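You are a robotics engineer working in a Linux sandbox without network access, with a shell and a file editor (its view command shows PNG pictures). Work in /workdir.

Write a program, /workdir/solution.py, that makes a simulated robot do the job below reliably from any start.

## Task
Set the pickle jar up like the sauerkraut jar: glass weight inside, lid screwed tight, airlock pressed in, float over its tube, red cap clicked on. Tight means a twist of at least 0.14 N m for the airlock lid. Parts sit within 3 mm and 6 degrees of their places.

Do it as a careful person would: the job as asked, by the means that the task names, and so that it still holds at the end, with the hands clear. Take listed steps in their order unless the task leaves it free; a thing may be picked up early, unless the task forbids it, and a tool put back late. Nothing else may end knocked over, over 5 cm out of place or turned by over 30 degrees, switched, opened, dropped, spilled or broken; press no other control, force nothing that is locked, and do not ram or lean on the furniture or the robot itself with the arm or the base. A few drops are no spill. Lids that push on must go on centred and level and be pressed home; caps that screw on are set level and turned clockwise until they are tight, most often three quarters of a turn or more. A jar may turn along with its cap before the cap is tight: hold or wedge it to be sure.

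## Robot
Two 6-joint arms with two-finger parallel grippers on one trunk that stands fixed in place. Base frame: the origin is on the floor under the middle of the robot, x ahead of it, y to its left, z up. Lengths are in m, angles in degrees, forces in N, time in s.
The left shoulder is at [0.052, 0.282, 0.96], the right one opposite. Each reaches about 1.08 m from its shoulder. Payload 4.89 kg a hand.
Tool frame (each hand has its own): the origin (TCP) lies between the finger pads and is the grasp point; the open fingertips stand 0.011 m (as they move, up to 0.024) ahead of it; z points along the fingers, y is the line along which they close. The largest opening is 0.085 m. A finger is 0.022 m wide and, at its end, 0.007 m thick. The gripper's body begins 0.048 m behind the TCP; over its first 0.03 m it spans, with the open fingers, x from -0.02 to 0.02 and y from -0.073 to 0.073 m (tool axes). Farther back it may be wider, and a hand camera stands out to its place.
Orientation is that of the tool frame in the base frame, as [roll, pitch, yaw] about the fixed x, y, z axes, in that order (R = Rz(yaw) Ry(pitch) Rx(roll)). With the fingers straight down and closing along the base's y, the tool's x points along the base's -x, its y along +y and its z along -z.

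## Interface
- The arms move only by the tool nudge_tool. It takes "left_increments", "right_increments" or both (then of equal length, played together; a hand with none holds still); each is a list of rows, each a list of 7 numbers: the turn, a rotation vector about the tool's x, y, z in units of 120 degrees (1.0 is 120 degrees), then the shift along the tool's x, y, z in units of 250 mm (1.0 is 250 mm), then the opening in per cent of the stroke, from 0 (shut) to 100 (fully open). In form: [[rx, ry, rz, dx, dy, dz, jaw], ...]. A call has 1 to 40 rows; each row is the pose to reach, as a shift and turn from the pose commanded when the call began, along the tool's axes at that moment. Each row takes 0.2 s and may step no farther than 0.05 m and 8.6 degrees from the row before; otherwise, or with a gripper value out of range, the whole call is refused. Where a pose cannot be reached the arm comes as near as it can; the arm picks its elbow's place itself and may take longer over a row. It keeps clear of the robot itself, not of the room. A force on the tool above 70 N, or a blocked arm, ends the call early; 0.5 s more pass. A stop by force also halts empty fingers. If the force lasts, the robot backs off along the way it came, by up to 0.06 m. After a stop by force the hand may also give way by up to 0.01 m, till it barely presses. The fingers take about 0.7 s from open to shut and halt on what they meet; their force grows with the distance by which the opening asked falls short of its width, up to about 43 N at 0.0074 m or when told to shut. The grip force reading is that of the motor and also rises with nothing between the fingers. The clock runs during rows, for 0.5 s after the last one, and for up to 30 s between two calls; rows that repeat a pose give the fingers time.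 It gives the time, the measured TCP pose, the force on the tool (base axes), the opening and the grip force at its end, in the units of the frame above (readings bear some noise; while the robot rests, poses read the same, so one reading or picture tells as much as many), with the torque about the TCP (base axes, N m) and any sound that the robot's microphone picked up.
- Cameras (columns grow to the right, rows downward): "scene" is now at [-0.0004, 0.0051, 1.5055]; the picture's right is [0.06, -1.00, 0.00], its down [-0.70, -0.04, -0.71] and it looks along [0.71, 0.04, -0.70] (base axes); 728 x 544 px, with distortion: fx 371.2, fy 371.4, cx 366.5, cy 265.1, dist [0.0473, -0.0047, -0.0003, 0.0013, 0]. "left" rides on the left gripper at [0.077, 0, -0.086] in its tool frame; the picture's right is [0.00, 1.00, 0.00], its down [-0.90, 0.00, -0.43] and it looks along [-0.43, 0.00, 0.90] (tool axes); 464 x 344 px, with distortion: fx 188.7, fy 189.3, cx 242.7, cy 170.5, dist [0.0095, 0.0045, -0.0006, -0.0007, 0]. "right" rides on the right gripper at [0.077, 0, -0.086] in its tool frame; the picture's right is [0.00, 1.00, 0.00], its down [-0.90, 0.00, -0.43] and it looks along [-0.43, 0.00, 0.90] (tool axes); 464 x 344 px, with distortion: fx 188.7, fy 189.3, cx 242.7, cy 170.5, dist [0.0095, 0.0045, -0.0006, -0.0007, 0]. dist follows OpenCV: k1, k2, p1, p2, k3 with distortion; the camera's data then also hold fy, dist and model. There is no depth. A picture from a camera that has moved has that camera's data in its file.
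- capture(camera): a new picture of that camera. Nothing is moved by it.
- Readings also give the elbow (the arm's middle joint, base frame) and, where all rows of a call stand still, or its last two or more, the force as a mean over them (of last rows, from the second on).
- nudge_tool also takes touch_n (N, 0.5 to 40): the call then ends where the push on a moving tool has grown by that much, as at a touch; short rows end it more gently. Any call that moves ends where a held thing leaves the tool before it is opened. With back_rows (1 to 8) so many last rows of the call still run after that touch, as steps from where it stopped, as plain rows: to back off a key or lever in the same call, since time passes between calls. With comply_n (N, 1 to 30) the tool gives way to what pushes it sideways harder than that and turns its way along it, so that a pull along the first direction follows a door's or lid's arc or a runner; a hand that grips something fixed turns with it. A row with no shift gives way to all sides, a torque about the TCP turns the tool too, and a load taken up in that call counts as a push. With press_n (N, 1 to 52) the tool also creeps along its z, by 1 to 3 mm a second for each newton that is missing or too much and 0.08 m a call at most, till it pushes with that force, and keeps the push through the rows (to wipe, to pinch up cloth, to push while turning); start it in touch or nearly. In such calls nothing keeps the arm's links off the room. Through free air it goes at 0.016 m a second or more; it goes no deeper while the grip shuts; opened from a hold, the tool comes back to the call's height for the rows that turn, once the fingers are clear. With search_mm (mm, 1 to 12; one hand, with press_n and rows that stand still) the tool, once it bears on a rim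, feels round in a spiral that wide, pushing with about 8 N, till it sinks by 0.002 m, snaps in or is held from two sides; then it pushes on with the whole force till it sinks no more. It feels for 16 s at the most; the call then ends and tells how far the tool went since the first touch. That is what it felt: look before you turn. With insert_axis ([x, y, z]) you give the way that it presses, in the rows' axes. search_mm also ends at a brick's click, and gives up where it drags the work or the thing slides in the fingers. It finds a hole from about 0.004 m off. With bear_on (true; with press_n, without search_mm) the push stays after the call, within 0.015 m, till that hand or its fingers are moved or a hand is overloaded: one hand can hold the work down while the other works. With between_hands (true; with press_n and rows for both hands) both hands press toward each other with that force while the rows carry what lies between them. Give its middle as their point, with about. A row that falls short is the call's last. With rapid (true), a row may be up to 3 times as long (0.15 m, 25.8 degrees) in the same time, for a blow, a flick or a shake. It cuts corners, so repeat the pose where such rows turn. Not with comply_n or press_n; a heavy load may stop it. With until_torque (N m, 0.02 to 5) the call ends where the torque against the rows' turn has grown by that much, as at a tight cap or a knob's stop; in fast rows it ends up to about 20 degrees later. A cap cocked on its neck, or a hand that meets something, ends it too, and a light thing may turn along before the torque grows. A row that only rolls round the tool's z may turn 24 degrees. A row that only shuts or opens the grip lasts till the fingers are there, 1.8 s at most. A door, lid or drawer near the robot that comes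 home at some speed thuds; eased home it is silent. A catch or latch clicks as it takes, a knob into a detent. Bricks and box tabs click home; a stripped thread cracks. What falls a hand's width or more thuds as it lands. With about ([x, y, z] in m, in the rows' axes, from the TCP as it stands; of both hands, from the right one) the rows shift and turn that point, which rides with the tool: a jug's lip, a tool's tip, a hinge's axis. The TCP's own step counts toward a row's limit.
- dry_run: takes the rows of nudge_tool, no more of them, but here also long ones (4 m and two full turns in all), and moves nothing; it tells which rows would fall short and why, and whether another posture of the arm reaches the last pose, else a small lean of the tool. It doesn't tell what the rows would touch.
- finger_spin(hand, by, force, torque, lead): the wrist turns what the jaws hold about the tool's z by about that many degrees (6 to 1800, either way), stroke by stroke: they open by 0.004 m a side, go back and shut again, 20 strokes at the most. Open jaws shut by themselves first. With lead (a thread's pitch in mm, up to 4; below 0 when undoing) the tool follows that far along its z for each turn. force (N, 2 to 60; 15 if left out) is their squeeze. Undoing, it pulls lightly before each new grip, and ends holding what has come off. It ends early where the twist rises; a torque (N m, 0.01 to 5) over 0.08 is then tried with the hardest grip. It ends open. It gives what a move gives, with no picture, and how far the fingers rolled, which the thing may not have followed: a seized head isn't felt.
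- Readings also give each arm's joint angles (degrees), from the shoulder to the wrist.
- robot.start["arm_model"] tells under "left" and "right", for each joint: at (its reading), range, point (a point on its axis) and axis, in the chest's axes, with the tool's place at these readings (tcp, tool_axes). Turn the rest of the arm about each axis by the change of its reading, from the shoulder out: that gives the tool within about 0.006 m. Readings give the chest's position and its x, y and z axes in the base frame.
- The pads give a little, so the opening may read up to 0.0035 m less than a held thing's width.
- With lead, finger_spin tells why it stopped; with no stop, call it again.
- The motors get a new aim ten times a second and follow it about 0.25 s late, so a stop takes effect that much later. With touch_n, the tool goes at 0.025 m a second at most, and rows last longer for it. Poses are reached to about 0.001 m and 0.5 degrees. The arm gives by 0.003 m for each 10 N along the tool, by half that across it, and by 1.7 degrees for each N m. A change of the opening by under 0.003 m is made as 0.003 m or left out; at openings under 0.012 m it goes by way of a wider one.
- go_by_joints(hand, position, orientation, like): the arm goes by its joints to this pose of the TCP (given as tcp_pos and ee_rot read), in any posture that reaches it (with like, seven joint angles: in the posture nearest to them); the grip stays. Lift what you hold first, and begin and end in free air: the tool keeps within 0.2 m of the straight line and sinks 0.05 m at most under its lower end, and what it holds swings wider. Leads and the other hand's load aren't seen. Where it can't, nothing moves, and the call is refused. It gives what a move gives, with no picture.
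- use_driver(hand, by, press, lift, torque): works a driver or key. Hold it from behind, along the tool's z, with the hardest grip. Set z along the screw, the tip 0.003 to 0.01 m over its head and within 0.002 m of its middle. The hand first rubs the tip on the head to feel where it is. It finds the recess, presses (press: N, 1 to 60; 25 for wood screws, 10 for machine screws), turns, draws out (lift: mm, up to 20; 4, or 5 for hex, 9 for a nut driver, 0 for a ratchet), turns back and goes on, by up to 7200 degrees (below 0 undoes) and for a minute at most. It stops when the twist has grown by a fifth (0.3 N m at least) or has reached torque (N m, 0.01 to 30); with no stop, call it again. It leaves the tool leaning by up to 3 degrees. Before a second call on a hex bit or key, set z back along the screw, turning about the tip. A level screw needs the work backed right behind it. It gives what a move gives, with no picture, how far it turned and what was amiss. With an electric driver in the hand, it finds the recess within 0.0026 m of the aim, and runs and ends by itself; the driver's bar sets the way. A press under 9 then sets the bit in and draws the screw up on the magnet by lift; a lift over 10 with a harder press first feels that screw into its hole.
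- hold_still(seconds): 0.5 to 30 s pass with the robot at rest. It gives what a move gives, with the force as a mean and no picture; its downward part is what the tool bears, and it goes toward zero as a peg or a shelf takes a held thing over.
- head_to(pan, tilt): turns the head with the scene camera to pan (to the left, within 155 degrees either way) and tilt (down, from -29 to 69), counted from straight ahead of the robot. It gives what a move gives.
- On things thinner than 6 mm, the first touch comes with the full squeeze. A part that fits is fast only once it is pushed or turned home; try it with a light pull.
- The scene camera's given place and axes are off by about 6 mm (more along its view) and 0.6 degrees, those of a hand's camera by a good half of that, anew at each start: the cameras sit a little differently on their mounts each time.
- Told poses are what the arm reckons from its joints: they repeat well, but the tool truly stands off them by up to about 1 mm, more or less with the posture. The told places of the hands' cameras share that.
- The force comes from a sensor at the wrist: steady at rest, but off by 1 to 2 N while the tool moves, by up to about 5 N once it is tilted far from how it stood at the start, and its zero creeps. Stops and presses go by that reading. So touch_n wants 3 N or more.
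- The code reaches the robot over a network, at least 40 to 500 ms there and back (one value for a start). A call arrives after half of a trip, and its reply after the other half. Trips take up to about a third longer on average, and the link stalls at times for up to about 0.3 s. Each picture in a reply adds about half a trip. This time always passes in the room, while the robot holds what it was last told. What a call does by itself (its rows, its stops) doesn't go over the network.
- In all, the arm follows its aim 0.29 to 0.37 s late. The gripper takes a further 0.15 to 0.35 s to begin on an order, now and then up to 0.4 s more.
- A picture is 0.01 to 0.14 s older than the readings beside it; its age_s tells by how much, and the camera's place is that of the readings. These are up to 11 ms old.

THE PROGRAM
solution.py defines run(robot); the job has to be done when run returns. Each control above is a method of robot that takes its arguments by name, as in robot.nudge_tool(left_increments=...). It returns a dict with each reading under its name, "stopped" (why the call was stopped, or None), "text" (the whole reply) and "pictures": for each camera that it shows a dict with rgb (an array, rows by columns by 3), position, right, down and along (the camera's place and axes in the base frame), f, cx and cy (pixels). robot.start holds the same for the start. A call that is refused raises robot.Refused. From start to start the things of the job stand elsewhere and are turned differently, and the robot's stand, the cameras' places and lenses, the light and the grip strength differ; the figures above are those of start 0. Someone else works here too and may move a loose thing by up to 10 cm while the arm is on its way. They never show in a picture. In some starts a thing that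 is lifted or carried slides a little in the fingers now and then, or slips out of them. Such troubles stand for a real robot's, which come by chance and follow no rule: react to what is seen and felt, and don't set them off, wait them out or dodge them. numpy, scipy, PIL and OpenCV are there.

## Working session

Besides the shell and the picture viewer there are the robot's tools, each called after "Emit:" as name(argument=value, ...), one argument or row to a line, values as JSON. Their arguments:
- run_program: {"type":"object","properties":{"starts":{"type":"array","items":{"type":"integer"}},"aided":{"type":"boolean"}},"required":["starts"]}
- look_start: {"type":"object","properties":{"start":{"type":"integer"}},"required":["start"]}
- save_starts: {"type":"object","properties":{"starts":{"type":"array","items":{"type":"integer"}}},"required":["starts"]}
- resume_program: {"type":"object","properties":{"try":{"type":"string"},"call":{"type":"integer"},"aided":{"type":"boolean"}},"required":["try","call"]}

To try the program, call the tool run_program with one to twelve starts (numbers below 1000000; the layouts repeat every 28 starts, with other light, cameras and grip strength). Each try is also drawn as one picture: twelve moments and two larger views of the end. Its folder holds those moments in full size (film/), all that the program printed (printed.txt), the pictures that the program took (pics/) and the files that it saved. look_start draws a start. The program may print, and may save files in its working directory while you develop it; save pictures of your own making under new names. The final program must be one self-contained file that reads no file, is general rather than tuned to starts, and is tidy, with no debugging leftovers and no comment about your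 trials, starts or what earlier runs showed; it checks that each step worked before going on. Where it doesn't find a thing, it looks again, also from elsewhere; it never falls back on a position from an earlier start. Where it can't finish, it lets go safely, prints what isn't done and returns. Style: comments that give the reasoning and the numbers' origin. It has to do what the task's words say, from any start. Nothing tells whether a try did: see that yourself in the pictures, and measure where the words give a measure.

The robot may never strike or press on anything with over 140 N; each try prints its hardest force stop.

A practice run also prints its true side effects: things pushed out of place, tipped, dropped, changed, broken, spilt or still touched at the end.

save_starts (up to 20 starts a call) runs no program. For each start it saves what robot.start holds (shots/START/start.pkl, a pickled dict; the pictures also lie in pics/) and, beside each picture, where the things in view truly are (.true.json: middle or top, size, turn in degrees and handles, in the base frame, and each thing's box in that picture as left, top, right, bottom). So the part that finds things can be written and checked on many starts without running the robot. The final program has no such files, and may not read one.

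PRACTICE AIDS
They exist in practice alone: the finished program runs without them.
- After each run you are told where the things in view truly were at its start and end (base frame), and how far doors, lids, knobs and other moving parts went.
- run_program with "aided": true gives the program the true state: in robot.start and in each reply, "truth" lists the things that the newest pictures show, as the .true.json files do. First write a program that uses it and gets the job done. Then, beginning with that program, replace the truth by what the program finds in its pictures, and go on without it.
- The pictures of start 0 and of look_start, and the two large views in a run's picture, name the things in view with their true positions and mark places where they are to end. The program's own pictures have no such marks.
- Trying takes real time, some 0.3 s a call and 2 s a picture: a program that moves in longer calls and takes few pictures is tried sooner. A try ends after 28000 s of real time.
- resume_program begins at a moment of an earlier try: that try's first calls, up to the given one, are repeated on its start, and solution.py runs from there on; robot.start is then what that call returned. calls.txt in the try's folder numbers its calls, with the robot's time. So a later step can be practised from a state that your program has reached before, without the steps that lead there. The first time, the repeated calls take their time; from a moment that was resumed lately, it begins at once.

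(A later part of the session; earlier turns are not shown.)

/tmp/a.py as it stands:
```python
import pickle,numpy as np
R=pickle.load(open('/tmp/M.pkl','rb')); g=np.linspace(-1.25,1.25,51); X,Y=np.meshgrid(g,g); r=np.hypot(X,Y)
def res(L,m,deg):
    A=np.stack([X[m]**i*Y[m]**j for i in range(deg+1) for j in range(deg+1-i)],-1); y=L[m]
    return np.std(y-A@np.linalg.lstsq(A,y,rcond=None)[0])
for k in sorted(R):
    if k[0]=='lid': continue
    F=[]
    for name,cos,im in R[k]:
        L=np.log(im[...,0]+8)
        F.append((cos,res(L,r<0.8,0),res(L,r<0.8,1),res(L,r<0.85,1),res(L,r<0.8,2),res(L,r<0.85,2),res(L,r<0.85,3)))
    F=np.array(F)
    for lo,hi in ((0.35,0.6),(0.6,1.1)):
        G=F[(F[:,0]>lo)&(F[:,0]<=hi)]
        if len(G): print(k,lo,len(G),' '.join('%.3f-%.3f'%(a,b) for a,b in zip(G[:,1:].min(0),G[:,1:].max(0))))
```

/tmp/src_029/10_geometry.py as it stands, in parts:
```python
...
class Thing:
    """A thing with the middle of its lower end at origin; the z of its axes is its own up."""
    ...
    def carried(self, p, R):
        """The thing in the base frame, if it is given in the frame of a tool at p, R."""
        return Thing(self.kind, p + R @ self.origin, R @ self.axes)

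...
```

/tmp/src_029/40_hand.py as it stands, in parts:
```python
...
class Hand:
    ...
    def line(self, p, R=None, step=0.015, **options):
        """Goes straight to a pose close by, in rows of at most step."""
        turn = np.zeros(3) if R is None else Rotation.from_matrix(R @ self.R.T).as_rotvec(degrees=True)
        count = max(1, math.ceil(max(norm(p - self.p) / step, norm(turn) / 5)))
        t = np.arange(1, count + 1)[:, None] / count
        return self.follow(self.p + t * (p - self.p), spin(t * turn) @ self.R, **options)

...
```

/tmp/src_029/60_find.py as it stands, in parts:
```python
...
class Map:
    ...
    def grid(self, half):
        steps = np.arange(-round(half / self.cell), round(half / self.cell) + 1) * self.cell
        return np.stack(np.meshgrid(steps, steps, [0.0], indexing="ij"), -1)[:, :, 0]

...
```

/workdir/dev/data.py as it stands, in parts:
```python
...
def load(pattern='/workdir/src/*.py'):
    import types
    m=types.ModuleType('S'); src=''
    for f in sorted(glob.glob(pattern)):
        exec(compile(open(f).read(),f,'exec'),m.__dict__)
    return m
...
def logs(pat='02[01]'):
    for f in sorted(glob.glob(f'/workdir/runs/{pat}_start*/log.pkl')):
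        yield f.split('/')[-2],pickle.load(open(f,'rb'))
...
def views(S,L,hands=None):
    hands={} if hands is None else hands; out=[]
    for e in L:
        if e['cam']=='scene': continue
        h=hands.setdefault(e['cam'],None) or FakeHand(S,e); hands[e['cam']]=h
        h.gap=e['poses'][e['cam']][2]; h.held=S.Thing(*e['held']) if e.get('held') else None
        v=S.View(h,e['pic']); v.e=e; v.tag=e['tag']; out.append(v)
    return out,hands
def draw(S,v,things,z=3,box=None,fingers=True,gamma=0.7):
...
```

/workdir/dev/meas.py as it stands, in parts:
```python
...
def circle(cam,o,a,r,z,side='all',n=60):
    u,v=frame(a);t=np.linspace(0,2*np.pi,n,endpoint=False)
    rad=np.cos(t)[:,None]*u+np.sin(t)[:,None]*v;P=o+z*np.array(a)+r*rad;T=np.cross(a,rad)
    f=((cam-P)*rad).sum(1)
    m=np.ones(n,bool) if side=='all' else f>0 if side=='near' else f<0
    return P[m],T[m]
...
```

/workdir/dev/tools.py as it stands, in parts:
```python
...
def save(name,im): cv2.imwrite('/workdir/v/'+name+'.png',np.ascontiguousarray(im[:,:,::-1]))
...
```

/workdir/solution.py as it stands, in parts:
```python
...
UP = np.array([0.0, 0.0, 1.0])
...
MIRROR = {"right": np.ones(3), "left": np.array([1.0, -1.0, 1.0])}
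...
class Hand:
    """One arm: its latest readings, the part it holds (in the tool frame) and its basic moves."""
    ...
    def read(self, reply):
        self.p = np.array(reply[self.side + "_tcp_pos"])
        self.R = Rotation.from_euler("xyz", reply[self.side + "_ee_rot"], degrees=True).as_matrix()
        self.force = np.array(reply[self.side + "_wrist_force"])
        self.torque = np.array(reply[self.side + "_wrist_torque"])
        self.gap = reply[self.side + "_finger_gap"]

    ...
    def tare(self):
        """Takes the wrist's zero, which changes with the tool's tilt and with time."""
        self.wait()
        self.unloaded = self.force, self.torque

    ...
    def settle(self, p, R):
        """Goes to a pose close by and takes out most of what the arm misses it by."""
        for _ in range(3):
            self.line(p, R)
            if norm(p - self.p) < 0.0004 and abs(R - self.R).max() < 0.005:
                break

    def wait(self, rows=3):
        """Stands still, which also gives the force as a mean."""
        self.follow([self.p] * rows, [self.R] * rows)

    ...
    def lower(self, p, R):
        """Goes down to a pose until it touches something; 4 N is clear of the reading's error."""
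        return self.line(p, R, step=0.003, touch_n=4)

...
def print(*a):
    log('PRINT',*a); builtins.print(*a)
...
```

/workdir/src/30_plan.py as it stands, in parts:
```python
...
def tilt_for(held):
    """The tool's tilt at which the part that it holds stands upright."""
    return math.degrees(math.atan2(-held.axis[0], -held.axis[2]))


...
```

```bash
cd /workdir; grep -n "capture" runs/029_start90/calls.txt | sed -n '1,40p' | cut -c1-120; sed -n '238,262p' runs/029_start90/calls.txt | cut -c1-160; cat dev/e9.py; cat dev/base.py | head -40
```

```text
4:4 4.6 s capture
8:8 10.8 s capture
12:12 18.4 s capture
16:16 27.0 s capture
20:20 33.3 s capture
24:24 40.9 s capture
28:28 71.9 s capture
31:31 75.5 s capture
43:43 97.0 s capture
56:56 115.6 s capture
61:61 123.9 s capture
75:75 147.5 s capture
88:88 164.5 s capture
93:93 173.8 s capture
115:115 216.5 s capture
136:136 258.0 s capture
160:160 297.5 s capture
174:174 323.8 s capture
196:196 357.5 s capture
210:210 383.5 s capture
221:221 398.2 s capture
225:225 403.6 s capture
231:231 413.9 s capture
242:242 437.6 s capture
401:401 638.4 s capture
405:405 644.6 s capture
409:409 652.2 s capture
414:414 663.6 s capture
418:418 669.8 s capture
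422:422 677.5 s capture
427:427 702.3 s capture
441:441 728.7 s capture
602:602 930.1 s capture
606:606 936.3 s capture
610:610 943.9 s capture
615:615 953.7 s capture
619:619 959.9 s capture
623:623 967.5 s capture
628:628 993.6 s capture
640:640 1017.4 s capture
238 430.1 s nudge_tool
239 432.9 s nudge_tool
240 435.9 s nudge_tool
241 437.3 s nudge_tool
242 437.6 s capture
243 439.1 s nudge_tool
244 440.4 s nudge_tool
245 441.4 s nudge_tool
246 442.8 s nudge_tool
247 444.8 s nudge_tool
248 445.8 s nudge_tool
249 446.8 s nudge_tool
250 447.8 s nudge_tool
251 449.4 s nudge_tool
252 450.4 s nudge_tool
253 451.4 s nudge_tool
254 452.4 s nudge_tool
255 453.9 s nudge_tool
256 454.9 s nudge_tool
257 456.4 s nudge_tool
258 457.4 s nudge_tool
259 458.4 s nudge_tool
260 459.4 s nudge_tool
261 461.0 s nudge_tool
262 462.0 s nudge_tool
def relieve(h):
    for _ in range(8):
        if h.force[2]<2.5: break
        h.line(h.p+(0.0005*h.force[2])*UP)
def probe(robot,H,h,at,lo,offs):
    k=h.held.kind
    for ax in (0,1):
        out=[]
        for o in offs:
            d=np.zeros(3); d[ax]=o/1000
            h.settle(*at(RIMS[k]+0.003,d)); h.wait(); T0=h.torque.copy(); F0=h.force.copy()
            h.line(*at(lo,d),step=0.002,touch_n=4)
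            z=h.held.carried(h.p,h.R).origin[2]-TABLE
            rep=robot.r.capture(camera=h.side); T={NAMES.get(t['name']):t for t in rep['truth']}
            rel=np.array(T[k]['centre'])-T['jar']['centre'] if k in T and 'jar' in T else None
            print(k,'xy'[ax],o,'z %.4f'%z,'F',h.force-F0,'T',h.torque-T0,'rel',rel,'tilt',T[k]['tilt'] if k in T else None,'jar',T.get('jar',{}).get('centre'))
            h.line(*at(RIMS[k]+0.003,d))
def search(robot,H,h,at,d,f):
    k=h.held.kind
    h.settle(*at(RIMS[k]+0.002,np.array(d))); h.wait(3,press_n=f,search_mm=5,insert_axis=list(h.R.T@-UP)) if 0 else None
    h.read(robot.nudge_tool(**{h.side+'_increments':[[0,0,0,0,0,0,0]]*3},press_n=f,search_mm=5,insert_axis=list(h.R.T@-UP))); say(h,'search')
    print('   z %.4f'%(h.held.carried(h.p,h.R).origin[2]-TABLE)); snap(robot,H,h.side,'searched',[k,'jar'])
    relieve(h); say(h,'relieved')
def run(robot):
    robot=Spy(robot); robot.start.update(robot.hold_still(seconds=0.5))
    H={s:Hand(robot,s) for s in MIRROR}
    for s in H: H[s].travel(np.array([0.42,-0.42,1.12])*MIRROR[s],attitude(0,0),[])
    snap(robot,H,'scene','first'); W.update(fixed_for(W['jar']))
    RIMS['airlock']+=0.005
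    h=fetch(robot,H,'airlock'); at=over(robot,H,h)
    probe(robot,H,h,at,0.130,(0,1.5,-1.5,3,-3,4.5))
    search(robot,H,h,at,[0.003,0.002,0],45)
    h.held=None; h.jaws(0.05); h.line(h.p-0.05*h.R[:,2]); snap(robot,H,h.side,'released',['airlock','jar'])
    RIMS['cap']+=0.005
    h=fetch(robot,H,'cap'); at=over(robot,H,h)
    probe(robot,H,h,at,0.205,(0,1,-1,2,-2,3))
    search(robot,H,h,at,[0.002,0.002,0],20)
    h.held=None; h.jaws(0.055); h.line(h.p+0.05*UP); snap(robot,H,h.side,'released',['cap','jar'])
import math, pickle
import numpy as np, cv2
from scipy.spatial.transform import Rotation as Rot
np.set_printoptions(precision=4,suppress=True,linewidth=200)
def rpy(v): return Rot.from_euler('xyz', v, degrees=True).as_matrix()
def Rz(d): return Rot.from_euler('z', d, degrees=True).as_matrix()
def Ry(d): return Rot.from_euler('y', d, degrees=True).as_matrix()
def Rx(d): return Rot.from_euler('x', d, degrees=True).as_matrix()
DOWN = np.diag([-1., 1., -1.])
def ori(yaw=0, tilt=0): return Rz(yaw) @ Ry(-tilt) @ DOWN
def tip(gap): return 0.011 + math.sqrt(0.0575**2-(gap/2-0.0055)**2)-0.044
def ik(side, p, R):
    p=np.array(p,float);R=np.array(R)
    if side=='left':
        M=np.diag([1.,-1,1]);p=M@p;R=M@R@M
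    z=R[:,2];w=p-0.242*z-[0.06,-0.42,0.96]
    d=math.hypot(w[0],w[1]);q1=math.atan2(w[1],w[0])-math.asin(0.134/d)
    e=np.array([math.cos(q1),math.sin(q1),0]);n=np.array([-e[1],e[0],0])
    q6=math.acos(z@n);th=math.atan2(-z@e,-z[2]);u=math.cos(th)*e-[0,0,math.sin(th)]
    r=w@e-0.1*math.cos(th);h=w[2]+0.1*math.sin(th)
    c=(r*r+h*h-0.425**2-0.392**2)/(2*0.425*0.392)
    if c>1: return None
    q4=math.acos(c);q2=math.atan2(r,h)-math.atan2(0.392*math.sin(q4),0.425+0.392*c)
    q7=math.atan2(np.cross(-u,R[:,0])@z,-u@R[:,0])
    return np.degrees([q1,q2,0,q4,q2+q4-th,q6,q7])
class Arm:
    def __init__(s, robot, name):
        s.r = robot; s.n = name; s.take(robot.start); s.jaw = min(100,robot.start[name+'_finger_gap']/0.085*100)
    def take(s,rep):
        s.last=rep; s.p=np.array(rep[s.n+'_tcp_pos']); s.R=rpy(rep[s.n+'_ee_rot']); s.gap=rep[s.n+'_finger_gap']
        s.F=np.array(rep[s.n+'_wrist_force']); s.T=np.array(rep[s.n+'_wrist_torque']); s.gf=rep[s.n+'_grasp_force']; s.q=np.array(rep[s.n+'_joint angles'])
        return rep
    def send(s,rows,**kw):
        rep = s.r.nudge_tool(**{s.n+'_increments': [[float(x) for x in r] for r in rows]}, **kw)
        s.take(rep)
        pass
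        return rep
    def go(s, p=None, R=None, gap=None, step=0.04, ang=7.5, hold=0, **kw):
        p = s.p if p is None else np.array(p, float); R = s.R if R is None else R
        if gap is not None: s.jaw = gap/0.085*100
```

```bash
cd /workdir; cat > dev/e10.py <<'E'

# ---- experiment: capture zone of the held cap and the torque at contact
np.set_printoptions(precision=3,suppress=True,linewidth=200)
def run(robot):
    r=robot.hold_still(seconds=0.5); st=dict(robot.start); st.update(r)
    st['pictures']={s:robot.capture(camera=s)['pictures'][s] for s in MIRROR}
    class P:
        start=st; nudge_tool=robot.nudge_tool; hold_still=robot.hold_still; capture=robot.capture
    h=min((Hand(P,s) for s in MIRROR),key=lambda h:h.gap); h.opening=0
    h.tare(); p0,R0=h.p.copy(),h.R.copy(); out=open('out.txt','w')
    print('p0',p0,R0,file=out)
    for y in np.arange(-1.5,1.6,.5):
        for x in np.arange(-1.5,1.6,.5):
            d=np.array([x,y,0])/1e3
            h.settle(p0+d,R0); a=h.p-p0; F0,T0=h.force,h.torque
            h.lower(p0+d-0.008*UP,R0); b=h.p-p0; F1,T1=h.force-h.unloaded[0],h.torque-h.unloaded[1]
            h.wait(); F,T=h.force-h.unloaded[0],h.torque-h.unloaded[1]
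            print('%4.1f %4.1f'%(x,y),(a*1e3).round(1),(b*1e3).round(1),'F1',F1,'T1',T1,'F',F,'T',T,file=out,flush=True)
    h.settle(p0,R0)
E
cat src/*.py dev/e10.py > solution.py
```

```text
(no output)
```

Emit:
resume_program(
  try="029_start90",
  call=246,
  aided=true,
)

```text
start 90: the program ran to its end; ended at 717 s after 232 calls; force stops 0; side effects: pickle cap is still touched; picture: runs/030_start90/film.png
truly, at the start (base frame, m): pickle jar middle [0.946, 0.24, 0.803], turned -171.0 degrees; glass weight middle [0.776, 0.437, 0.754], turned -133.0 degrees; airlock float middle [0.762, -0.024, 0.763], turned 167.0 degrees; airlock lid middle [0.778, 0.267, 0.757], turned 107.0 degrees; airlock middle [0.724, 0.085, 0.757], turned 98.0 degrees; airlock cap middle [0.969, 0.087, 0.746], turned -162.0 degrees
truly, at the end (base frame, m): pickle jar middle [0.948, 0.24, 0.803], turned 179.0 degrees; glass weight middle [0.947, 0.24, 0.848], turned -164.0 degrees; airlock float middle [0.948, 0.24, 0.913], turned -177.0 degrees; airlock lid middle [0.948, 0.24, 0.869], turned -4.0 degrees; airlock middle [0.948, 0.24, 0.911], turned 180.0 degrees; airlock cap middle [0.949, 0.239, 0.981], turned -171.0 degrees; sauerkraut jar middle [1.09, 0.07, 0.849], turned -90.0 degrees; drying block middle [0.89, 0.05, 0.754], turned -90.0 degrees; chew tower leaflet middle [0.981, 0.63, 0.873], turned 90.0 degrees
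```

```bash
cd /workdir; cat runs/030_start90/out.txt | sed 's/  */ /g' | cut -c1-170
```

```text
p0 [0.944 0.239 1.001] [[-0.912 0.003 0.41 ]
 [ 0.003 1. 0. ]
 [-0.41 0.002 -0.912]]
-1.5 -1.5 [-1.8 -1.7 -0.1] [-0.8 -1.3 -8. ] F1 [0.4 0.4 0. ] T1 [-0.05 0.05 -0.03] F [ 0.1 0.2 -0.2] T [-0.02 -0.01 -0.01]
-1.0 -1.5 [-1.1 -1.4 0.3] [-0.9 -1.5 -8.3] F1 [0.6 0.1 0.7] T1 [-0.02 0.11 -0.01] F [0.2 0.1 0.6] T [-0.02 0.07 -0.01]
-0.5 -1.5 [ 0. -2.2 0.1] [-1.2 -1.4 -8. ] F1 [ 0.8 -0.1 -0.4] T1 [0. 0.08 0.01] F [ 0.8 0.1 -0.4] T [0. 0.08 0.02]
 0.0 -1.5 [-0.2 -1.3 -0.1] [-0.1 -2.2 -8.1] F1 [0.7 0.5 0.1] T1 [-0.07 0.08 -0.02] F [ 0.5 0.2 -0.1] T [-0.03 0.05 -0.01]
 0.5 -1.5 [ 0.8 -1.9 0. ] [ 0.3 -0.9 -8. ] F1 [0.4 0.4 0.4] T1 [-0.05 0.07 -0.01] F [0.6 0.4 0.6] T [-0.04 0.11 0. ]
 1.0 -1.5 [ 0.7 -1.9 1.1] [ 1.2 -1.8 -8.2] F1 [0.4 0.2 0.2] T1 [-0.03 0.05 0.02] F [ 0.3 -0.1 0.2] T [0. 0.03 0.03]
 1.5 -1.5 [ 1.6 -1.7 0.3] [ 1.4 -1.8 -8.7] F1 [-0.2 0.3 0. ] T1 [-0.04 -0.03 -0.01] F [ 0.1 0.5 -0.2] T [-0.06 0. -0.02]
-1.5 -1.0 [-0.9 -1.4 0.1] [-1.9 -0.4 -7.9] F1 [0.6 0.5 0.1] T1 [-0.06 0.09 -0.01] F [ 0.5 0.4 -0.2] T [-0.04 0.05 0. ]
-1.0 -1.0 [-0.8 -0.8 0. ] [-1. -0.8 -7.7] F1 [0.2 0.1 0. ] T1 [-0.02 0.03 0.03] F [-0.2 0.1 0.3] T [-0.01 -0.02 0.02]
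-0.5 -1.0 [-0.7 -2. -0.5] [-1. -0.8 -7.6] F1 [0. 0.1 0.3] T1 [-0.02 0. 0.02] F [0. 0.4 0.2] T [-0.06 -0.01 0. ]
 0.0 -1.0 [ 0.4 -1.7 -0.3] [ 0. -0.8 -7.5] F1 [-0.2 -0.2 0.1] T1 [ 0.02 -0.02 0.04] F [-0.3 0. -0.2] T [-0.01 -0.05 0.02]
 0.5 -1.0 [ 0.1 -1.4 -0.1] [ 0.9 -0.1 -8.9] F1 [ 0.7 0.3 -0.1] T1 [-0.03 0.07 0. ] F [0.5 0. 0.4] T [0. 0.07 0.02]
 1.0 -1.0 [ 1.2 -1.3 0.5] [ 0.9 -0.4 -8.5] F1 [-0.3 0.2 0.1] T1 [-0.02 -0.04 0.02] F [ 0. 0.6 -0.1] T [-0.08 0. -0.02]
 1.5 -1.0 [ 1.4 -1.1 -0.2] [ 1.2 -1.1 -7.9] F1 [ 0.5 0. -0.2] T1 [-0.01 0.04 0.02] F [ 0.6 0. -0.1] T [-0.01 0.07 0.03]
-1.5 -0.5 [-1.9 -0.6 -0.1] [-1.8 -0.5 -8.3] F1 [-0.1 0. 0.6] T1 [-0.01 0. 0.04] F [ 0.2 -0.1 0.3] T [0.02 0.03 0.04]
-1.0 -0.5 [-0.8 -0.4 0.2] [-0.8 -0.3 -8.3] F1 [0.5 0. 1.1] T1 [0. 0.11 0.03] F [0.1 0.3 0.6] T [-0.03 0.04 0.01]
-0.5 -0.5 [-0.6 -0.9 0.3] [-0.9 -0.6 -8.2] F1 [0.4 0.3 0.3] T1 [-0.04 0.06 0.02] F [0.4 0.4 0.4] T [-0.06 0.06 0.01]
 0.0 -0.5 [ 0.3 -0.6 -0.2] [ 0.1 -0.4 -7.6] F1 [-0.1 0.5 0.5] T1 [-0.06 0.02 -0.01] F [-0.1 0.3 0.7] T [-0.04 0.02 0.01]
 0.5 -0.5 [ 0.2 -0.5 -0.1] [-0.1 -0.6 -7.9] F1 [0.6 0.2 0.4] T1 [-0.03 0.11 0.01] F [0.7 0.1 0.1] T [-0.01 0.1 0.02]
 1.0 -0.5 [ 1.3 -1.2 0.5] [ 0.9 -0.3 -8.3] F1 [0.1 0.6 0. ] T1 [-0.08 0.01 0. ] F [0.3 0.5 0.1] T [-0.07 0.03 0. ]
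 1.5 -0.5 [1.8 0.1 0. ] [ 1.1 -1.4 -7.5] F1 [ 0.3 -0.1 0.3] T1 [-0.01 0.05 0.03] F [0.6 0. 0.5] T [-0.02 0.09 0.03]
-1.5 0.0 [-1.1 0.4 -0.4] [-1.8 -1. -7.4] F1 [ 0.2 -0.1 0.5] T1 [0.01 0.04 0.03] F [0.2 0.1 0.9] T [-0.01 0.07 0.02]
-1.0 0.0 [-1.2 0.3 -0.1] [-1.4 0.3 -8.3] F1 [0.1 0.3 0.5] T1 [-0.06 0.02 0.01] F [0.2 0.8 1. ] T [-0.11 0.08 -0.03]
-0.5 0.0 [-0.2 0.3 -0.4] [-0.1 -0.7 -7.6] F1 [0.2 0.3 0.3] T1 [-0.04 0.03 0.03] F [ 0.2 -0.1 0.4] T [0.01 0.03 0.04]
 0.0 0.0 [-0.4 0.6 -0.4] [ 1.1 -0.5 -8.2] F1 [-0.3 0.2 0.1] T1 [-0.03 -0.05 0.03] F [-0.6 0.1 -0.2] T [-0.03 -0.1 0.03]
 0.5 0.0 [ 0.8 -0.3 0.4] [-0.2 -0.4 -7.8] F1 [0.2 0.2 0.1] T1 [-0.02 0.03 0.02] F [-0.2 -0.1 0.2] T [ 0.01 -0.01 0.04]
 1.0 0.0 [ 1.2 -0.2 0.2] [ 0.5 1.2 -8.6] F1 [0. 0.3 0.4] T1 [-0.03 0.01 0.02] F [0.1 0.1 0.2] T [-0.02 0.01 0.03]
 1.5 0.0 [ 1.3 -0.5 0.3] [ 1.5 -0.3 -8.6] F1 [0.4 0.3 0.5] T1 [-0.06 0.07 0.01] F [0.1 0.4 0.1] T [-0.06 0.01 0.01]
-1.5 0.5 [-2. 0.3 -0.1] [-1.4 0.3 -7.7] F1 [0. 0. 0.6] T1 [0. 0.01 0.02] F [0.1 0.2 0.5] T [-0.04 0.03 0.02]
-1.0 0.5 [-0.8 0.3 -0.2] [-1.2 0.5 -7.7] F1 [-0.2 0.4 0.6] T1 [-0.06 0. 0. ] F [0.1 0.2 0.3] T [-0.03 0.02 0.02]
-0.5 0.5 [-0.8 0.7 0.1] [ 0. 0.4 -8.3] F1 [0.4 0.5 0.3] T1 [-0.08 0.05 0.01] F [ 1. 0.1 -0.2] T [-0.03 0.12 0. ]
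 0.0 0.5 [0.3 0.1 0.5] [ 0. 0.7 -8.2] F1 [ 0.2 -0.1 0.5] T1 [0.02 0.04 0.04] F [0.4 0.2 0.4] T [-0.02 0.05 0.01]
 0.5 0.5 [ 0.1 0.4 -0.1] [ 1. 0.8 -8.1] F1 [0.5 0.3 0.2] T1 [-0.06 0.07 0.01] F [0.5 0.1 0.4] T [-0.02 0.07 0.02]
 1.0 0.5 [ 0.7 0.1 -0.5] [ 0.9 0.6 -8.1] F1 [0.6 0.2 0.8] T1 [-0.04 0.11 0.02] F [0.2 0.2 0.4] T [-0.03 0.04 0.02]
 1.5 0.5 [ 1.7 1. -0.7] [ 1.7 0.9 -7.9] F1 [0.5 0.3 0.4] T1 [-0.04 0.06 0.01] F [ 0.2 -0.1 0.1] T [0. 0.02 0.03]
-1.5 1.0 [-1.1 1.1 0.1] [-2. 1.4 -7.9] F1 [-0.5 -0.1 0.1] T1 [ 0.02 -0.07 0.03] F [ 0. -0.3 0.6] T [0.04 0.01 0.05]
-1.0 1.0 [-1.4 1.4 -0.5] [-0.9 0.8 -7.2] F1 [-0.2 0.2 -0.2] T1 [-0.03 -0.05 0.01] F [ 0.4 0.3 -0.1] T [-0.05 0.03 -0.01]
-0.5 1.0 [ 0.2 2.3 -0.4] [-1.2 0.2 -7.6] F1 [ 0. 0.6 -0.1] T1 [-0.09 -0.03 -0.01] F [0.1 0.3 0.1] T [-0.05 0. 0.01]
 0.0 1.0 [-0.7 0.8 -0.1] [ 0.2 1.1 -8.2] F1 [0.4 0. 0.6] T1 [-0.01 0.08 0.03] F [ 0.3 -0.3 0.5] T [0.02 0.05 0.04]
 0.5 1.0 [0.6 0.9 0.1] [ 0.6 1.1 -8.4] F1 [0.4 0.8 0.5] T1 [-0.11 0.08 -0.02] F [0.5 0.2 0.3] T [-0.04 0.09 0.01]
 1.0 1.0 [ 1.8 -0.1 0.3] [ 0.5 1.4 -7.2] F1 [-0.1 0.4 0.4] T1 [-0.06 0. 0. ] F [0.1 0.2 0.4] T [-0.01 0.03 0.01]
 1.5 1.0 [0.7 0.9 0. ] [ 1.4 1.4 -8.1] F1 [0.1 0.4 0.1] T1 [-0.06 0.02 0. ] F [0. 0. 0.2] T [-0.01 0.01 0.02]
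-1.5 1.5 [-1.5 1.8 0.1] [-1.2 0.9 -8.1] F1 [ 0.3 -0.1 -0.2] T1 [0. 0.01 0.04] F [-0.1 -0.1 0. ] T [ 0. -0.03 0.03]
-1.0 1.5 [-1.2 1.7 0.2] [-0.9 1.6 -7.7] F1 [0.2 0.2 0.5] T1 [-0.04 0.04 0.02] F [-0.1 -0.1 0.1] T [ 0.02 -0.01 0.04]
-0.5 1.5 [-0.9 1.4 0.3] [-0.2 1.6 -8.5] F1 [ 0.2 -0.2 0.8] T1 [0.02 0.07 0.03] F [ 0.4 -0.4 0.5] T [0.05 0.07 0.06]
 0.0 1.5 [-0.4 1.8 -0.9] [ 0.7 1. -7.5] F1 [ 0.4 -0.6 0.6] T1 [0.09 0.08 0.06] F [ 0. -0.6 0.4] T [0.07 0.02 0.07]
 0.5 1.5 [0.7 1.8 0.1] [-0.1 0.7 -8.2] F1 [ 0.2 -0.5 0.4] T1 [0.06 0.04 0.05] F [ 0.3 -0.4 0.1] T [0.04 0.03 0.04]
 1.0 1.5 [ 1.5 2.2 -0.1] [ 0.8 1.3 -7.8] F1 [ 0.3 -1. 0.2] T1 [0.12 0.04 0.08] F [-0.2 -0.2 0.4] T [ 0.02 -0.01 0.05]
 1.5 1.5 [ 1.7 1.2 -0.7] [ 0.7 1.5 -8.1] F1 [0.7 0.4 0.3] T1 [-0.07 0.1 0. ] F [0.4 0. 0.4] T [-0.01 0.08 0.02]
```

```bash
cd /workdir; python3 - <<'E'
s=open('dev/e10.py').read()
s=s.replace("h.tare(); p0,R0=h.p.copy(),h.R.copy();","p0,R0=h.p-0.017*UP,h.R.copy(); h.settle(p0,R0); h.tare();")
s=s.replace("""print('%4.1f %4.1f'%(x,y),(a*1e3).round(1),(b*1e3).round(1),'F1',F1,'T1',T1,'F',F,'T',T,file=out,flush=True)""","""print(*(b*1e3),*F1,*T1,*F,*T,*((h.p-p0)*1e3),file=out,flush=True)""").replace("    print('p0',p0,R0,file=out)\n","")
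s=s.replace("for y in np.arange(-1.5,1.6,.5):","for y in np.arange(-1.6,1.7,.4):").replace("for x in np.arange(-1.5,1.6,.5):","for x in np.arange(-1.6,1.7,.4):").replace("-0.008*UP","-0.009*UP")
open('dev/e10.py','w').write(s)
E
cat src/*.py dev/e10.py > solution.py
```

```text
(no output)
```

Emit:
resume_program(
  try="029_start90",
  call=246,
  aided=true,
)

```text
start 90: the program ran to its end; ended at 910 s after 389 calls; force stops 0; side effects: pickle cap is still touched; picture: runs/031_start90/film.png
truly, at the start (base frame, m): pickle jar middle [0.946, 0.24, 0.803], turned -171.0 degrees; glass weight middle [0.776, 0.437, 0.754], turned -133.0 degrees; airlock float middle [0.762, -0.024, 0.763], turned 167.0 degrees; airlock lid middle [0.778, 0.267, 0.757], turned 107.0 degrees; airlock middle [0.724, 0.085, 0.757], turned 98.0 degrees; airlock cap middle [0.969, 0.087, 0.746], turned -162.0 degrees
truly, at the end (base frame, m): pickle jar middle [0.948, 0.24, 0.803], turned 179.0 degrees; glass weight middle [0.947, 0.241, 0.848], turned -164.0 degrees; airlock float middle [0.948, 0.241, 0.913], turned -177.0 degrees; airlock lid middle [0.948, 0.24, 0.869], turned -4.0 degrees; airlock middle [0.948, 0.24, 0.911], turned 180.0 degrees; airlock cap middle [0.947, 0.24, 0.96], turned -167.0 degrees; sauerkraut jar middle [1.09, 0.07, 0.849], turned -90.0 degrees; drying block middle [0.89, 0.05, 0.754], turned -90.0 degrees; chew tower leaflet middle [0.981, 0.63, 0.873], turned 90.0 degrees
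```

```bash
cd /workdir; cat > dev/t_zone.py <<'E'
import sys,numpy as np,cv2,glob
ims=[]
for run in sys.argv[1:]:
    D=np.loadtxt(glob.glob(f'runs/{run}_*/out.txt')[0]); 
    print(np.sort(D[:,2]).round(1)); print('Fz',D[:,5].round(0)); print('Fz rest',D[:,11].round(0))
    for cols in (slice(3,9),slice(9,15)):
        im=np.full((560,560,3),255,np.uint8); px=lambda x,y:(int(280+x*110),int(280-y*110))
        for g in range(-2,3): cv2.line(im,px(g,-3),px(g,3),(225,)*3); cv2.line(im,px(-3,g),px(3,g),(225,)*3)
        for d in D:
            F,T=d[cols][:3],d[cols][3:]
            inn=d[2]<-6.5
            cv2.circle(im,px(*d[:2]),5,(0,170,0) if inn else (0,0,200),-1)
            if not inn:
                c=np.array([-T[1],T[0]])/max(F[2],2)*1e3/17.5*.3
                cv2.arrowedLine(im,px(*d[:2]),px(*(d[:2]+c)),(0,0,0),1,tipLength=.2)
        ims.append(im)
cv2.imwrite('v/zone.png',np.hstack(ims))
E
python3 dev/t_zone.py 031
```

```text
[-9.9 -9.6 -9.4 -9.4 -9.2 -8.9 -8.6 -8.6 -8.1 -6.9 -6.7 -6.7 -6.6 -6.6
 -6.5 -6.5 -6.5 -6.4 -6.4 -6.3 -4.2 -4.1 -3.8 -3.8 -3.8 -3.7 -3.7 -3.7
 -3.7 -3.7 -3.6 -3.6 -3.5 -3.5 -3.5 -3.4 -3.4 -3.4 -3.4 -3.4 -3.3 -3.3
 -3.3 -3.3 -3.3 -3.3 -3.3 -3.3 -3.3 -3.3 -3.3 -3.3 -3.3 -3.2 -3.2 -3.2
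 -3.2 -3.2 -3.2 -3.2 -3.2 -3.1 -3.1 -3.1 -3.  -2.8 -2.6 -0.6 -0.5 -0.4
 -0.2 -0.1 -0.1  0.   0.   0.1  0.1  0.2  0.3  0.4  0.6]
Fz [ 0.  0.  0.  1.  0.  1.  0. -0.  1.  1.  0.  1.  1.  1.  1.  1.  1.  1.
  0.  2. -0.  0. -1.  1.  0.  0.  1.  0. -1. -0.  0.  1.  1.  1.  1.  1.
  1.  0.  1. -1. -0.  0.  0.  1.  0.  0. -1.  0.  1.  1.  1.  0.  0. -0.
 -0.  0.  1.  1.  1. -0.  1. -1. -0.  0.  1.  1. -0.  1.  1.  0. -0. -1.
  1.  2.  1.  2. -0.  1.  0.  1.  0.]
Fz rest [-0. -0. -0.  0. -0.  0. -0. -1. -0.  0. -0. -0. -0. -0. -0. -0.  0. -0.
 -0.  0.  0. -0. -0.  1. -0.  0.  0.  0. -1.  0.  0.  0. -0.  0.  0. -0.
  0.  0. -1. -1. -0.  0. -1.  0. -0.  0. -0.  0. -0.  0.  0.  0. -0. -0.
 -0. -0. -1. -0. -0. -0.  0. -0. -1.  1.  1.  0. -1.  0.  1. -1. -1. -1.
  0.  1. -1.  3. -1.  0. -0.  0.  0.]
```

View /workdir/v/zone.png

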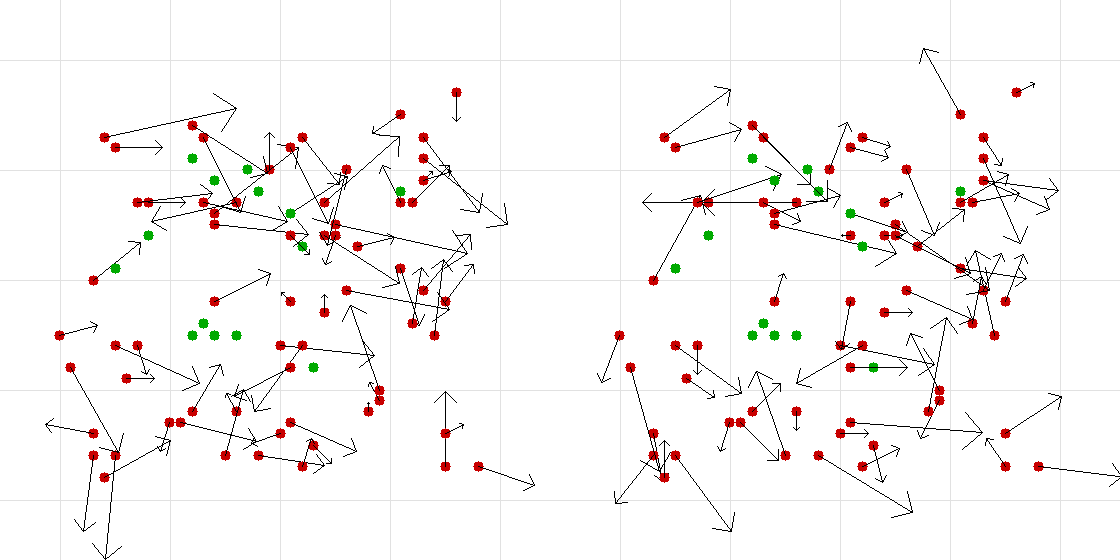

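```bash
cd /workdir; python3 - <<'E'
import numpy as np
D=np.loadtxt('runs/031_start90/out.txt')
for i in range(9): print('  '.join('%4.1f,%4.1f:%4.1f'%tuple(d[:3]) for d in D[9*i:9*i+9]))
E
sed -n 246,275p runs/031_start90/calls.txt | cut -c1-200 | head -8; ls runs/031_start90 runs/031_start90/film
```

```text
-1.7,-1.4:-3.2  -1.6,-1.8:-3.4  -1.7,-1.6:-3.3  -0.4,-1.2:-3.2  -0.5,-1.6:-3.3   0.3,-1.5:-3.3   0.0,-1.4:-3.3   1.8,-1.7:-3.0   1.5,-1.7:-3.2
-1.5,-1.6:-3.1  -1.0,-1.3:-3.3  -0.8,-1.2:-3.3  -0.2,-1.6:-3.3   0.0,-0.6:-3.4   0.2,-1.7:-3.3   0.1,-1.3:-3.5   1.4,-0.5:-3.3   1.5,-1.4:-3.2
-1.4,-0.9:-3.1  -1.3,-0.6:-3.2  -0.6,-0.5:-8.1  -0.9,-1.3:-3.2   0.3,-0.8:-9.6   0.2,-0.6:-3.3   0.9,-1.1:-3.5   0.8,-1.2:-3.3   0.9,-1.0:-3.4
-1.9,-0.8:-3.1  -1.5,-0.6:-3.7  -0.4,-0.5:-9.4  -0.7,-0.4:-8.6   0.1,-0.2:-3.7   0.1,-0.8:-3.3   0.4,-0.3:-3.5   1.3,-0.1:-3.3   1.1, 0.1:-3.4
-2.0,-0.5:-2.6  -1.2, 0.7:-3.2  -0.6, 0.5:-3.7  -0.6,-0.2:-4.2   0.2, 0.3:-9.2   0.5, 0.5:-3.8   0.4, 0.4:-3.7   1.2,-0.4:-3.6   1.5,-0.2:-3.4
-1.7, 0.0:-3.2  -1.2, 0.4:-9.4  -0.8,-0.5:-8.9  -0.2, 0.8:-8.6  -0.4, 0.7:-4.1  -0.1, 1.0:-3.6   0.6,-0.1:-3.8   0.7, 0.3:-3.8   1.1, 0.7:-3.7
-1.6, 1.3:-2.8  -1.5, 0.1:-9.9  -1.3, 0.7:-0.4  -0.7, 0.7: 0.6   0.6, 1.0: 0.4   0.5, 0.4:-0.2   1.1, 0.8:-6.9   1.3, 0.9: 0.3   1.2, 0.7: 0.0
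-0.8, 1.1:-6.7  -0.6, 0.6:-6.5  -0.6, 0.9:-6.6   0.4, 0.7:-0.1   0.1, 0.6:-6.5   0.1, 0.4:-6.5   0.1, 0.6:-6.7   1.3, 0.9:-0.5   1.3, 1.1:-0.6
-1.5, 1.2:-6.3  -0.7, 1.3:-6.4  -0.8, 1.4:-6.4  -0.3, 1.0:-6.6   0.2, 1.3: 0.1   0.1, 1.2: 0.1   1.1, 1.5: 0.0   1.3, 1.3: 0.2   1.6, 1.7:-0.1
246 442.8 s nudge_tool
247 444.0 s hold_still
248 444.2 s capture
249 444.4 s capture
250 445.8 s nudge_tool
251 446.8 s nudge_tool
252 447.8 s nudge_tool
253 449.2 s nudge_tool
runs/031_start90:
calls.txt
film
film.png
out.txt
pics
printed.txt
solution.py

runs/031_start90/film:
00_441s.png
01_466s.png
02_517s.png
03_545s.png
04_575s.png
05_606s.png
06_672s.png
07_708s.png
08_746s.png
09_785s.png
10_872s.png
11_910s.png
```

```bash
cd /workdir; cat dev/data.py dev/t_slide.py dev/tools.py | cut -c1-220
```

```text
import pickle,glob,sys,numpy as np
sys.path.insert(0,'/workdir/dev')
from tools import *
def survey(i):
    f=[g for g in glob.glob(f'/workdir/runs/*_start{i}/log.pkl') if g.split('/')[-2][:3] in('009','010','011','012')][0]
    return pickle.load(open(f,'rb'))
def alltruth(i):
    T=truth(i)
    for e in survey(i):
        for t in e['truth'] or []: T[t['name']]=t
    return T
def load(pattern='/workdir/src/*.py'):
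    import types
    m=types.ModuleType('S'); src=''
    for f in sorted(glob.glob(pattern)):
        exec(compile(open(f).read(),f,'exec'),m.__dict__)
    return m
NAMES={'pickle jar':'jar','glass weight':'weight','airlock lid':'lid','airlock':'airlock','airlock float':'float','airlock cap':'cap','drying block':'block','sauerkraut jar':'sauerkraut','chew tower leaflet':'stand'}
def thing_of(S,t):
    k=NAMES[t['name']]; c=np.array(t['centre']); yaw=t['yaw']; Rz=S.spin([0,0,yaw])
    if k=='stand': return S.Thing(k,[c[0],c[1],0.74],S.spin([0,0,yaw-90]))
    if k=='airlock' and t['tilt']>60:
        ax=-Rz[:,0]; c[2]=0.7575
        return S.Thing(k,c-0.043*ax,S.frame(ax,S.UP))
    return S.Thing(k,[c[0],c[1],t['foot_top_z'][0]],Rz)
def world(S,i):
    T=alltruth(i); W={NAMES[n]:thing_of(S,t) for n,t in T.items() if n in NAMES}
    if 'stand' not in W:
        s=W['sauerkraut']; W['stand']=S.Thing('stand',s.origin+[-0.109,0.56,0])
    return W
def logs(pat='02[01]'):
    for f in sorted(glob.glob(f'/workdir/runs/{pat}_start*/log.pkl')):
        yield f.split('/')[-2],pickle.load(open(f,'rb'))
def tr(e): return {NAMES[t['name']]:t for t in e['truth'] or [] if t['name'] in NAMES}
class FakeHand:
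    def __init__(s,S,e):
        p,R,s.gap=e['poses'][e['cam']]; s.side=e['cam']; s.held=None
        s.told_mount=S.camera_of(e['pic']).seen_from(p,R); s.mount=S.Thing('camera',s.told_mount.origin,s.told_mount.axes)
def views(S,L,hands=None):
    hands={} if hands is None else hands; out=[]
    for e in L:
        if e['cam']=='scene': continue
        h=hands.setdefault(e['cam'],None) or FakeHand(S,e); hands[e['cam']]=h
        h.gap=e['poses'][e['cam']][2]; h.held=S.Thing(*e['held']) if e.get('held') else None
        v=S.View(h,e['pic']); v.e=e; v.tag=e['tag']; out.append(v)
    return out,hands
def draw(S,v,things,z=3,box=None,fingers=True,gamma=0.7):
    g=cv2.resize(((v.lens['rgb']/255.)**gamma*255).astype(np.uint8),None,fx=z,fy=z,interpolation=cv2.INTER_CUBIC)
    segs=[p.edges(v.camera.origin) for t in things for p in S.prisms(t)]
    if fingers: segs.append([v.p+q@v.R.T for q in S.finger_edges(v.gap)])
    for a,b in segs:
        for p,q in zip(a,b):
            n=max(1,int(np.linalg.norm(v.pixels(p)-v.pixels(q))/2.5))
            for t in (np.arange(n)+.5)/n:
                x,y=((v.pixels(p+t*(q-p))+.5)*z-.5).round().astype(int)
                if 0<=x<g.shape[1] and 0<=y<g.shape[0]: g[y:y+2,x:x+2]=(0,255,255)
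    if box is not None:
        c,w,h=box; x,y=(np.array(c)*z).astype(int); x=int(np.clip(x-w//2,0,g.shape[1]-w)); y=int(np.clip(y-h//2,0,g.shape[0]-h)); g=g[y:y+h,x:x+w]
    return g
def true_things(S,v):
    "upright, not held things of a view, at their true places"
    out={}
    for k,t in tr(v.e).items():
        if k=='stand' or t['tilt']>1 or (v.e.get('held') and v.e['held'][0]==k): continue
        c=t['centre']; out[k]=S.Thing(k,[c[0],c[1],t['foot_top_z'][0]],S.spin([0,0,t['yaw']]))
    return out
def calib_truth(S,V,hand,kinds=('lid','cap','block','float')):
    "fit the mount to true things"
    g=S.mount_guess(hand); V=[v for v in V if v.hand is hand]
    for reach,blurs in ((8,(4,3,2,1.5)),(4,(1.5,1,1)),(3,(1,.7,.7,.7))):
        terms=[]
        for v in V:
            T=true_things(S,v); held=[S.Thing(*v.e['held']).carried(v.p,v.R)] if v.e.get('held') else []
            for k in kinds:
                if k in T and not(k=='float' and T[k].origin[2]>0.75):
                    for o in S.Guess([T[k]],[]).outlines(v,[t for q,t in T.items() if q!=k]+held,reach):
                        o.weights=o.weights*min(1,20/max(o.weights.sum(),1)); terms.append((o,g.slopes(o)))
        step=np.zeros(6)
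        for b in blurs:
            N,p=np.eye(6)*.3,-g.amounts*.3
            for o,J in terms:
                s=o.matches(J@step,b); s*=(o.weights/(s.sum(1)+.25))[:,None]; N=N+J.T@(J*s.sum(1)[:,None]); p=p+J.T@(s*o.offsets).sum(1)
            step=np.linalg.solve(N,p)
        g.move(step)
    g.cov=np.linalg.inv(N); return g
def survey2(i):
    f=glob.glob(f'/workdir/runs/02[234]_start{i+28}/log.pkl'); return pickle.load(open(f[0],'rb')) if f else None
def job_at(S,run,n=-1):
    "a Job with the beliefs of a log entry"
    L=pickle.load(open(glob.glob(f'/workdir/runs/{run}/log.pkl')[0],'rb')); e=L[n]
    J=S.Job.__new__(S.Job); J.things={q:S.Thing(q,*v) for q,v in e['things'].items()}; J.seated=list(e['seated'])
    sk=J.things['sauerkraut'].origin; A=J.things['stand'].axes
    J.corners=J.sure_corners=np.array([(sk+A@[x,y,0])[:2] for x,y in ((-.41,-.12),(.35,-.12),(.35,1),(-.41,1))])
    return J,L
import sys; sys.path.insert(0,'/workdir/dev')
from data import *
S=load(); rows=[]
for name,L in logs(sys.argv[1]):
    for a,b in zip(L,L[1:]):
        if b['held'] and not a['held'] and a['cam']==b['cam']:
            k=b['held'][0]; Ta,Tb=tr(a),tr(b)
            if k not in Ta or k not in Tb: continue
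            pa,Ra,_=a['poses'][a['cam']]; pb,Rb,_=b['poses'][b['cam']]; h=S.Thing(*b['held'])
            # true middle in the tool frame now, less the belief
            d=Rb.T@(np.array(Tb[k]['centre'])-pb)-h.middle
            rows.append((name,k,(d*1e3).round(1),Tb[k]['tilt'],round(S.tilt_for(h))))
for k in S.SEATS:
    D=np.array([r[2] for r in rows if r[1]==k]); print(k,len(D),'mean',D.mean(0).round(2),'sd',D.std(0).round(2))
    for r in rows:
        if r[1]==k and (np.linalg.norm(r[2])>2.2 or r[3]>1): print('   ',*r)
import pickle,json,numpy as np,cv2
np.set_printoptions(precision=4,suppress=True,linewidth=200)
def start(i): return pickle.load(open(f'/workdir/shots/{i}/start.pkl','rb'))
def truth(i):
    th={}
    for c in ('scene','left','right'):
        for t in json.load(open(f'/workdir/shots/{i}/pics/000_{c}.true.json'))['things']: th[t['name']]=t
    return th
def proj(pic,P):
    q=(np.asarray(P)-pic['position'])@np.array([pic['right'],pic['down'],pic['along']]).T
    z=np.maximum(q[...,2],1e-3);x=q[...,0]/z;y=q[...,1]/z
    k1,k2,p1,p2,k3=pic['dist'];r=np.minimum(x*x+y*y,4);g=1+r*(k1+r*(k2+r*k3))
    return np.stack([pic['f']*(x*g+2*p1*x*y+p2*(r+2*x*x))+pic['cx'],pic['fy']*(y*g+p1*(r+2*y*y)+2*p2*x*y)+pic['cy']],-1)
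def ortho(pic,z,x0,x1,y0,y1,res):
    X,Y=np.meshgrid(np.arange(x1,x0,-res),np.arange(y1,y0,-res),indexing='ij')
    uv=proj(pic,np.stack([X,Y,0*X+z],-1)).astype(np.float32)
    return cv2.remap(pic['rgb'],uv[...,0],uv[...,1],cv2.INTER_LINEAR)
def grid(ims,cols):
    h=max(i.shape[0] for i in ims); w=max(i.shape[1] for i in ims)
    ims=[cv2.copyMakeBorder(i,0,h-i.shape[0],0,w-i.shape[1],0) for i in ims]
    while len(ims)%cols: ims.append(np.zeros_like(ims[0]))
    return np.vstack([np.hstack(ims[k:k+cols]) for k in range(0,len(ims),cols)])
def save(name,im): cv2.imwrite('/workdir/v/'+name+'.png',np.ascontiguousarray(im[:,:,::-1]))
def zoom(pic,c,half,n=460,up=(0,0,1),pts=None):
    "virtual camera looking at c; the window is +-half m at c"
    c=np.array(c,float);a=c-pic['position'];a/=np.linalg.norm(a)
    up=np.array(up,float)
    if abs(a@up)>0.98: up=np.array([1.,0,0])
    r=np.cross(a,up);r/=np.linalg.norm(r);d=np.cross(a,r)
    g=(np.arange(n)-(n-1)/2)/(n/2)*half
    P=c+g[None,:,None]*r+g[:,None,None]*d
    uv=proj(pic,P).astype(np.float32)
    im=cv2.remap(pic['rgb'],uv[...,0],uv[...,1],cv2.INTER_CUBIC)
    if pts is not None:
        v=np.asarray(pts).reshape(-1,3)-pic['position'];v=v*(np.linalg.norm(c-pic['position'])/(v@a))[:,None]
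        for x,y in zip(v@r,v@d):
            x=int(round(x/half*n/2+(n-1)/2));y=int(round(y/half*n/2+(n-1)/2))
            if 0<=x<n and 0<=y<n: im[y:y+2,x:x+2]=(0,255,255)
    return im
```

```bash
cd /workdir; python3 dev/t_slide.py '02[5679]'; cat > /tmp/a.py <<'E'
import sys; sys.path.insert(0,'/workdir/dev')
from data import *
S=load(); ims=[]
for name,L in logs('029'):
    for e in L:
        if e['held'] and e['held'][0]=='airlock' and name[-2:] in ('88','93','97','89'):
            V,H=views(S,[e]); v=V[0]; v.hand.mount=S.Thing('camera',*e['mount'])
            im=draw(S,v,[v.hand.held.carried(v.p,v.R)],z=2,fingers=False,box=((240,190),620,520)).copy(); cv2.putText(im,name+' '+e['tag']+' %.0f'%S.tilt_for(v.hand.held),(5,20),0,.6,(255,255,0),2); ims.append(im)
save('a',grid(ims[:6],3))
E
python3 /tmp/a.py
```

```text
weight 37 mean [-0.09  0.01  0.13] sd [0.69 0.62 1.01]
    026_start57 weight [ 0.8 -0.1  2.6] 1 12
    029_start96 weight [-0.1  1.3  4.9] 0 12
lid 40 mean [ 0.45  0.08 -0.82] sd [2.41 0.46 1.79]
    026_start67 lid [-0.2 -0.3 -7.5] 1 0
    027_start75 lid [ 9.2  0.3 -0.4] 179 0
    027_start75 lid [ 7.3  0.2 -0.3] 179 0
    027_start75 lid [ 9.4  0.5 -0.4] 179 0
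    027_start76 lid [-0.6  0.1 -0.2] 180 12
    027_start76 lid [-0.5 -0.4  0.1] 180 12
    027_start79 lid [ 1.4  0.2 -9.4] 0 12
    029_start95 lid [-1.6  1.6 -0.7] 1 0
airlock 35 mean [ 0.81 -0.15  0.15] sd [2.7  0.53 1.92]
    026_start62 airlock [ 2.3 -0.4  0.3] 0 60
    029_start88 airlock [15.1  0.3  9.9] 1 -50
    029_start88 airlock [ 2.8 -0.7 -4.1] 1 75
    029_start93 airlock [ 3.3 -0.6 -2.4] 1 50
    029_start97 airlock [-0.3 -0.6 -0.6] 2 51
    029_start99 airlock [ 2.2  0.1 -0.3] 0 75
float 41 mean [-0.12  0.2   0.09] sd [0.78 0.54 1.83]
    026_start59 float [ 1.   0.2 -1.6] 4 36
    027_start70 float [-0.5  0.6  0. ] 180 24
    027_start70 float [-0.3  1.2  0.1] 180 24
    027_start70 float [-1.2  1.1 -0.4] 179 24
    027_start70 float [0.2 1.4 0.5] 180 24
    027_start74 float [-0.1 -0.5 -0.1] 179 12
    027_start74 float [-0.5 -0.4 -0.2] 180 12
    027_start74 float [-0.2  0.3  0. ] 180 12
    027_start74 float [-0.5  0.4 -4.5] 178 12
    027_start77 float [-2.1  0.2  9.8] 169 75
    027_start77 float [-0.5  0.3  0.3] 177 75
    027_start77 float [-0.6 -0.6  0.7] 179 75
    027_start77 float [0.5 0.1 0.8] 179 75
    027_start78 float [2.6 0.7 1.1] 179 75
    027_start78 float [-0.5  0.3  1.2] 179 75
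    027_start78 float [-0.1  0.6 -0.2] 176 75
    027_start79 float [-1.9  1.1  0.3] 4 60
    029_start96 float [-0.9  1.  -3.4] 1 12
cap 32 mean [ 0.11 -0.05 -0.15] sd [1.1  0.58 1.16]
    026_start59 cap [ 0.4 -0.6 -3.2] 1 12
    026_start62 cap [ 1.7 -0.3 -1.6] 0 24
    027_start80 cap [ 0.6 -0.7 -0.2] 180 12
    027_start80 cap [ 0.3 -0.8  0. ] 180 12
    029_start90 cap [4.8 0.4 4.7] 5 24
    029_start90 cap [-0.9  0.2  2. ] 2 24
```

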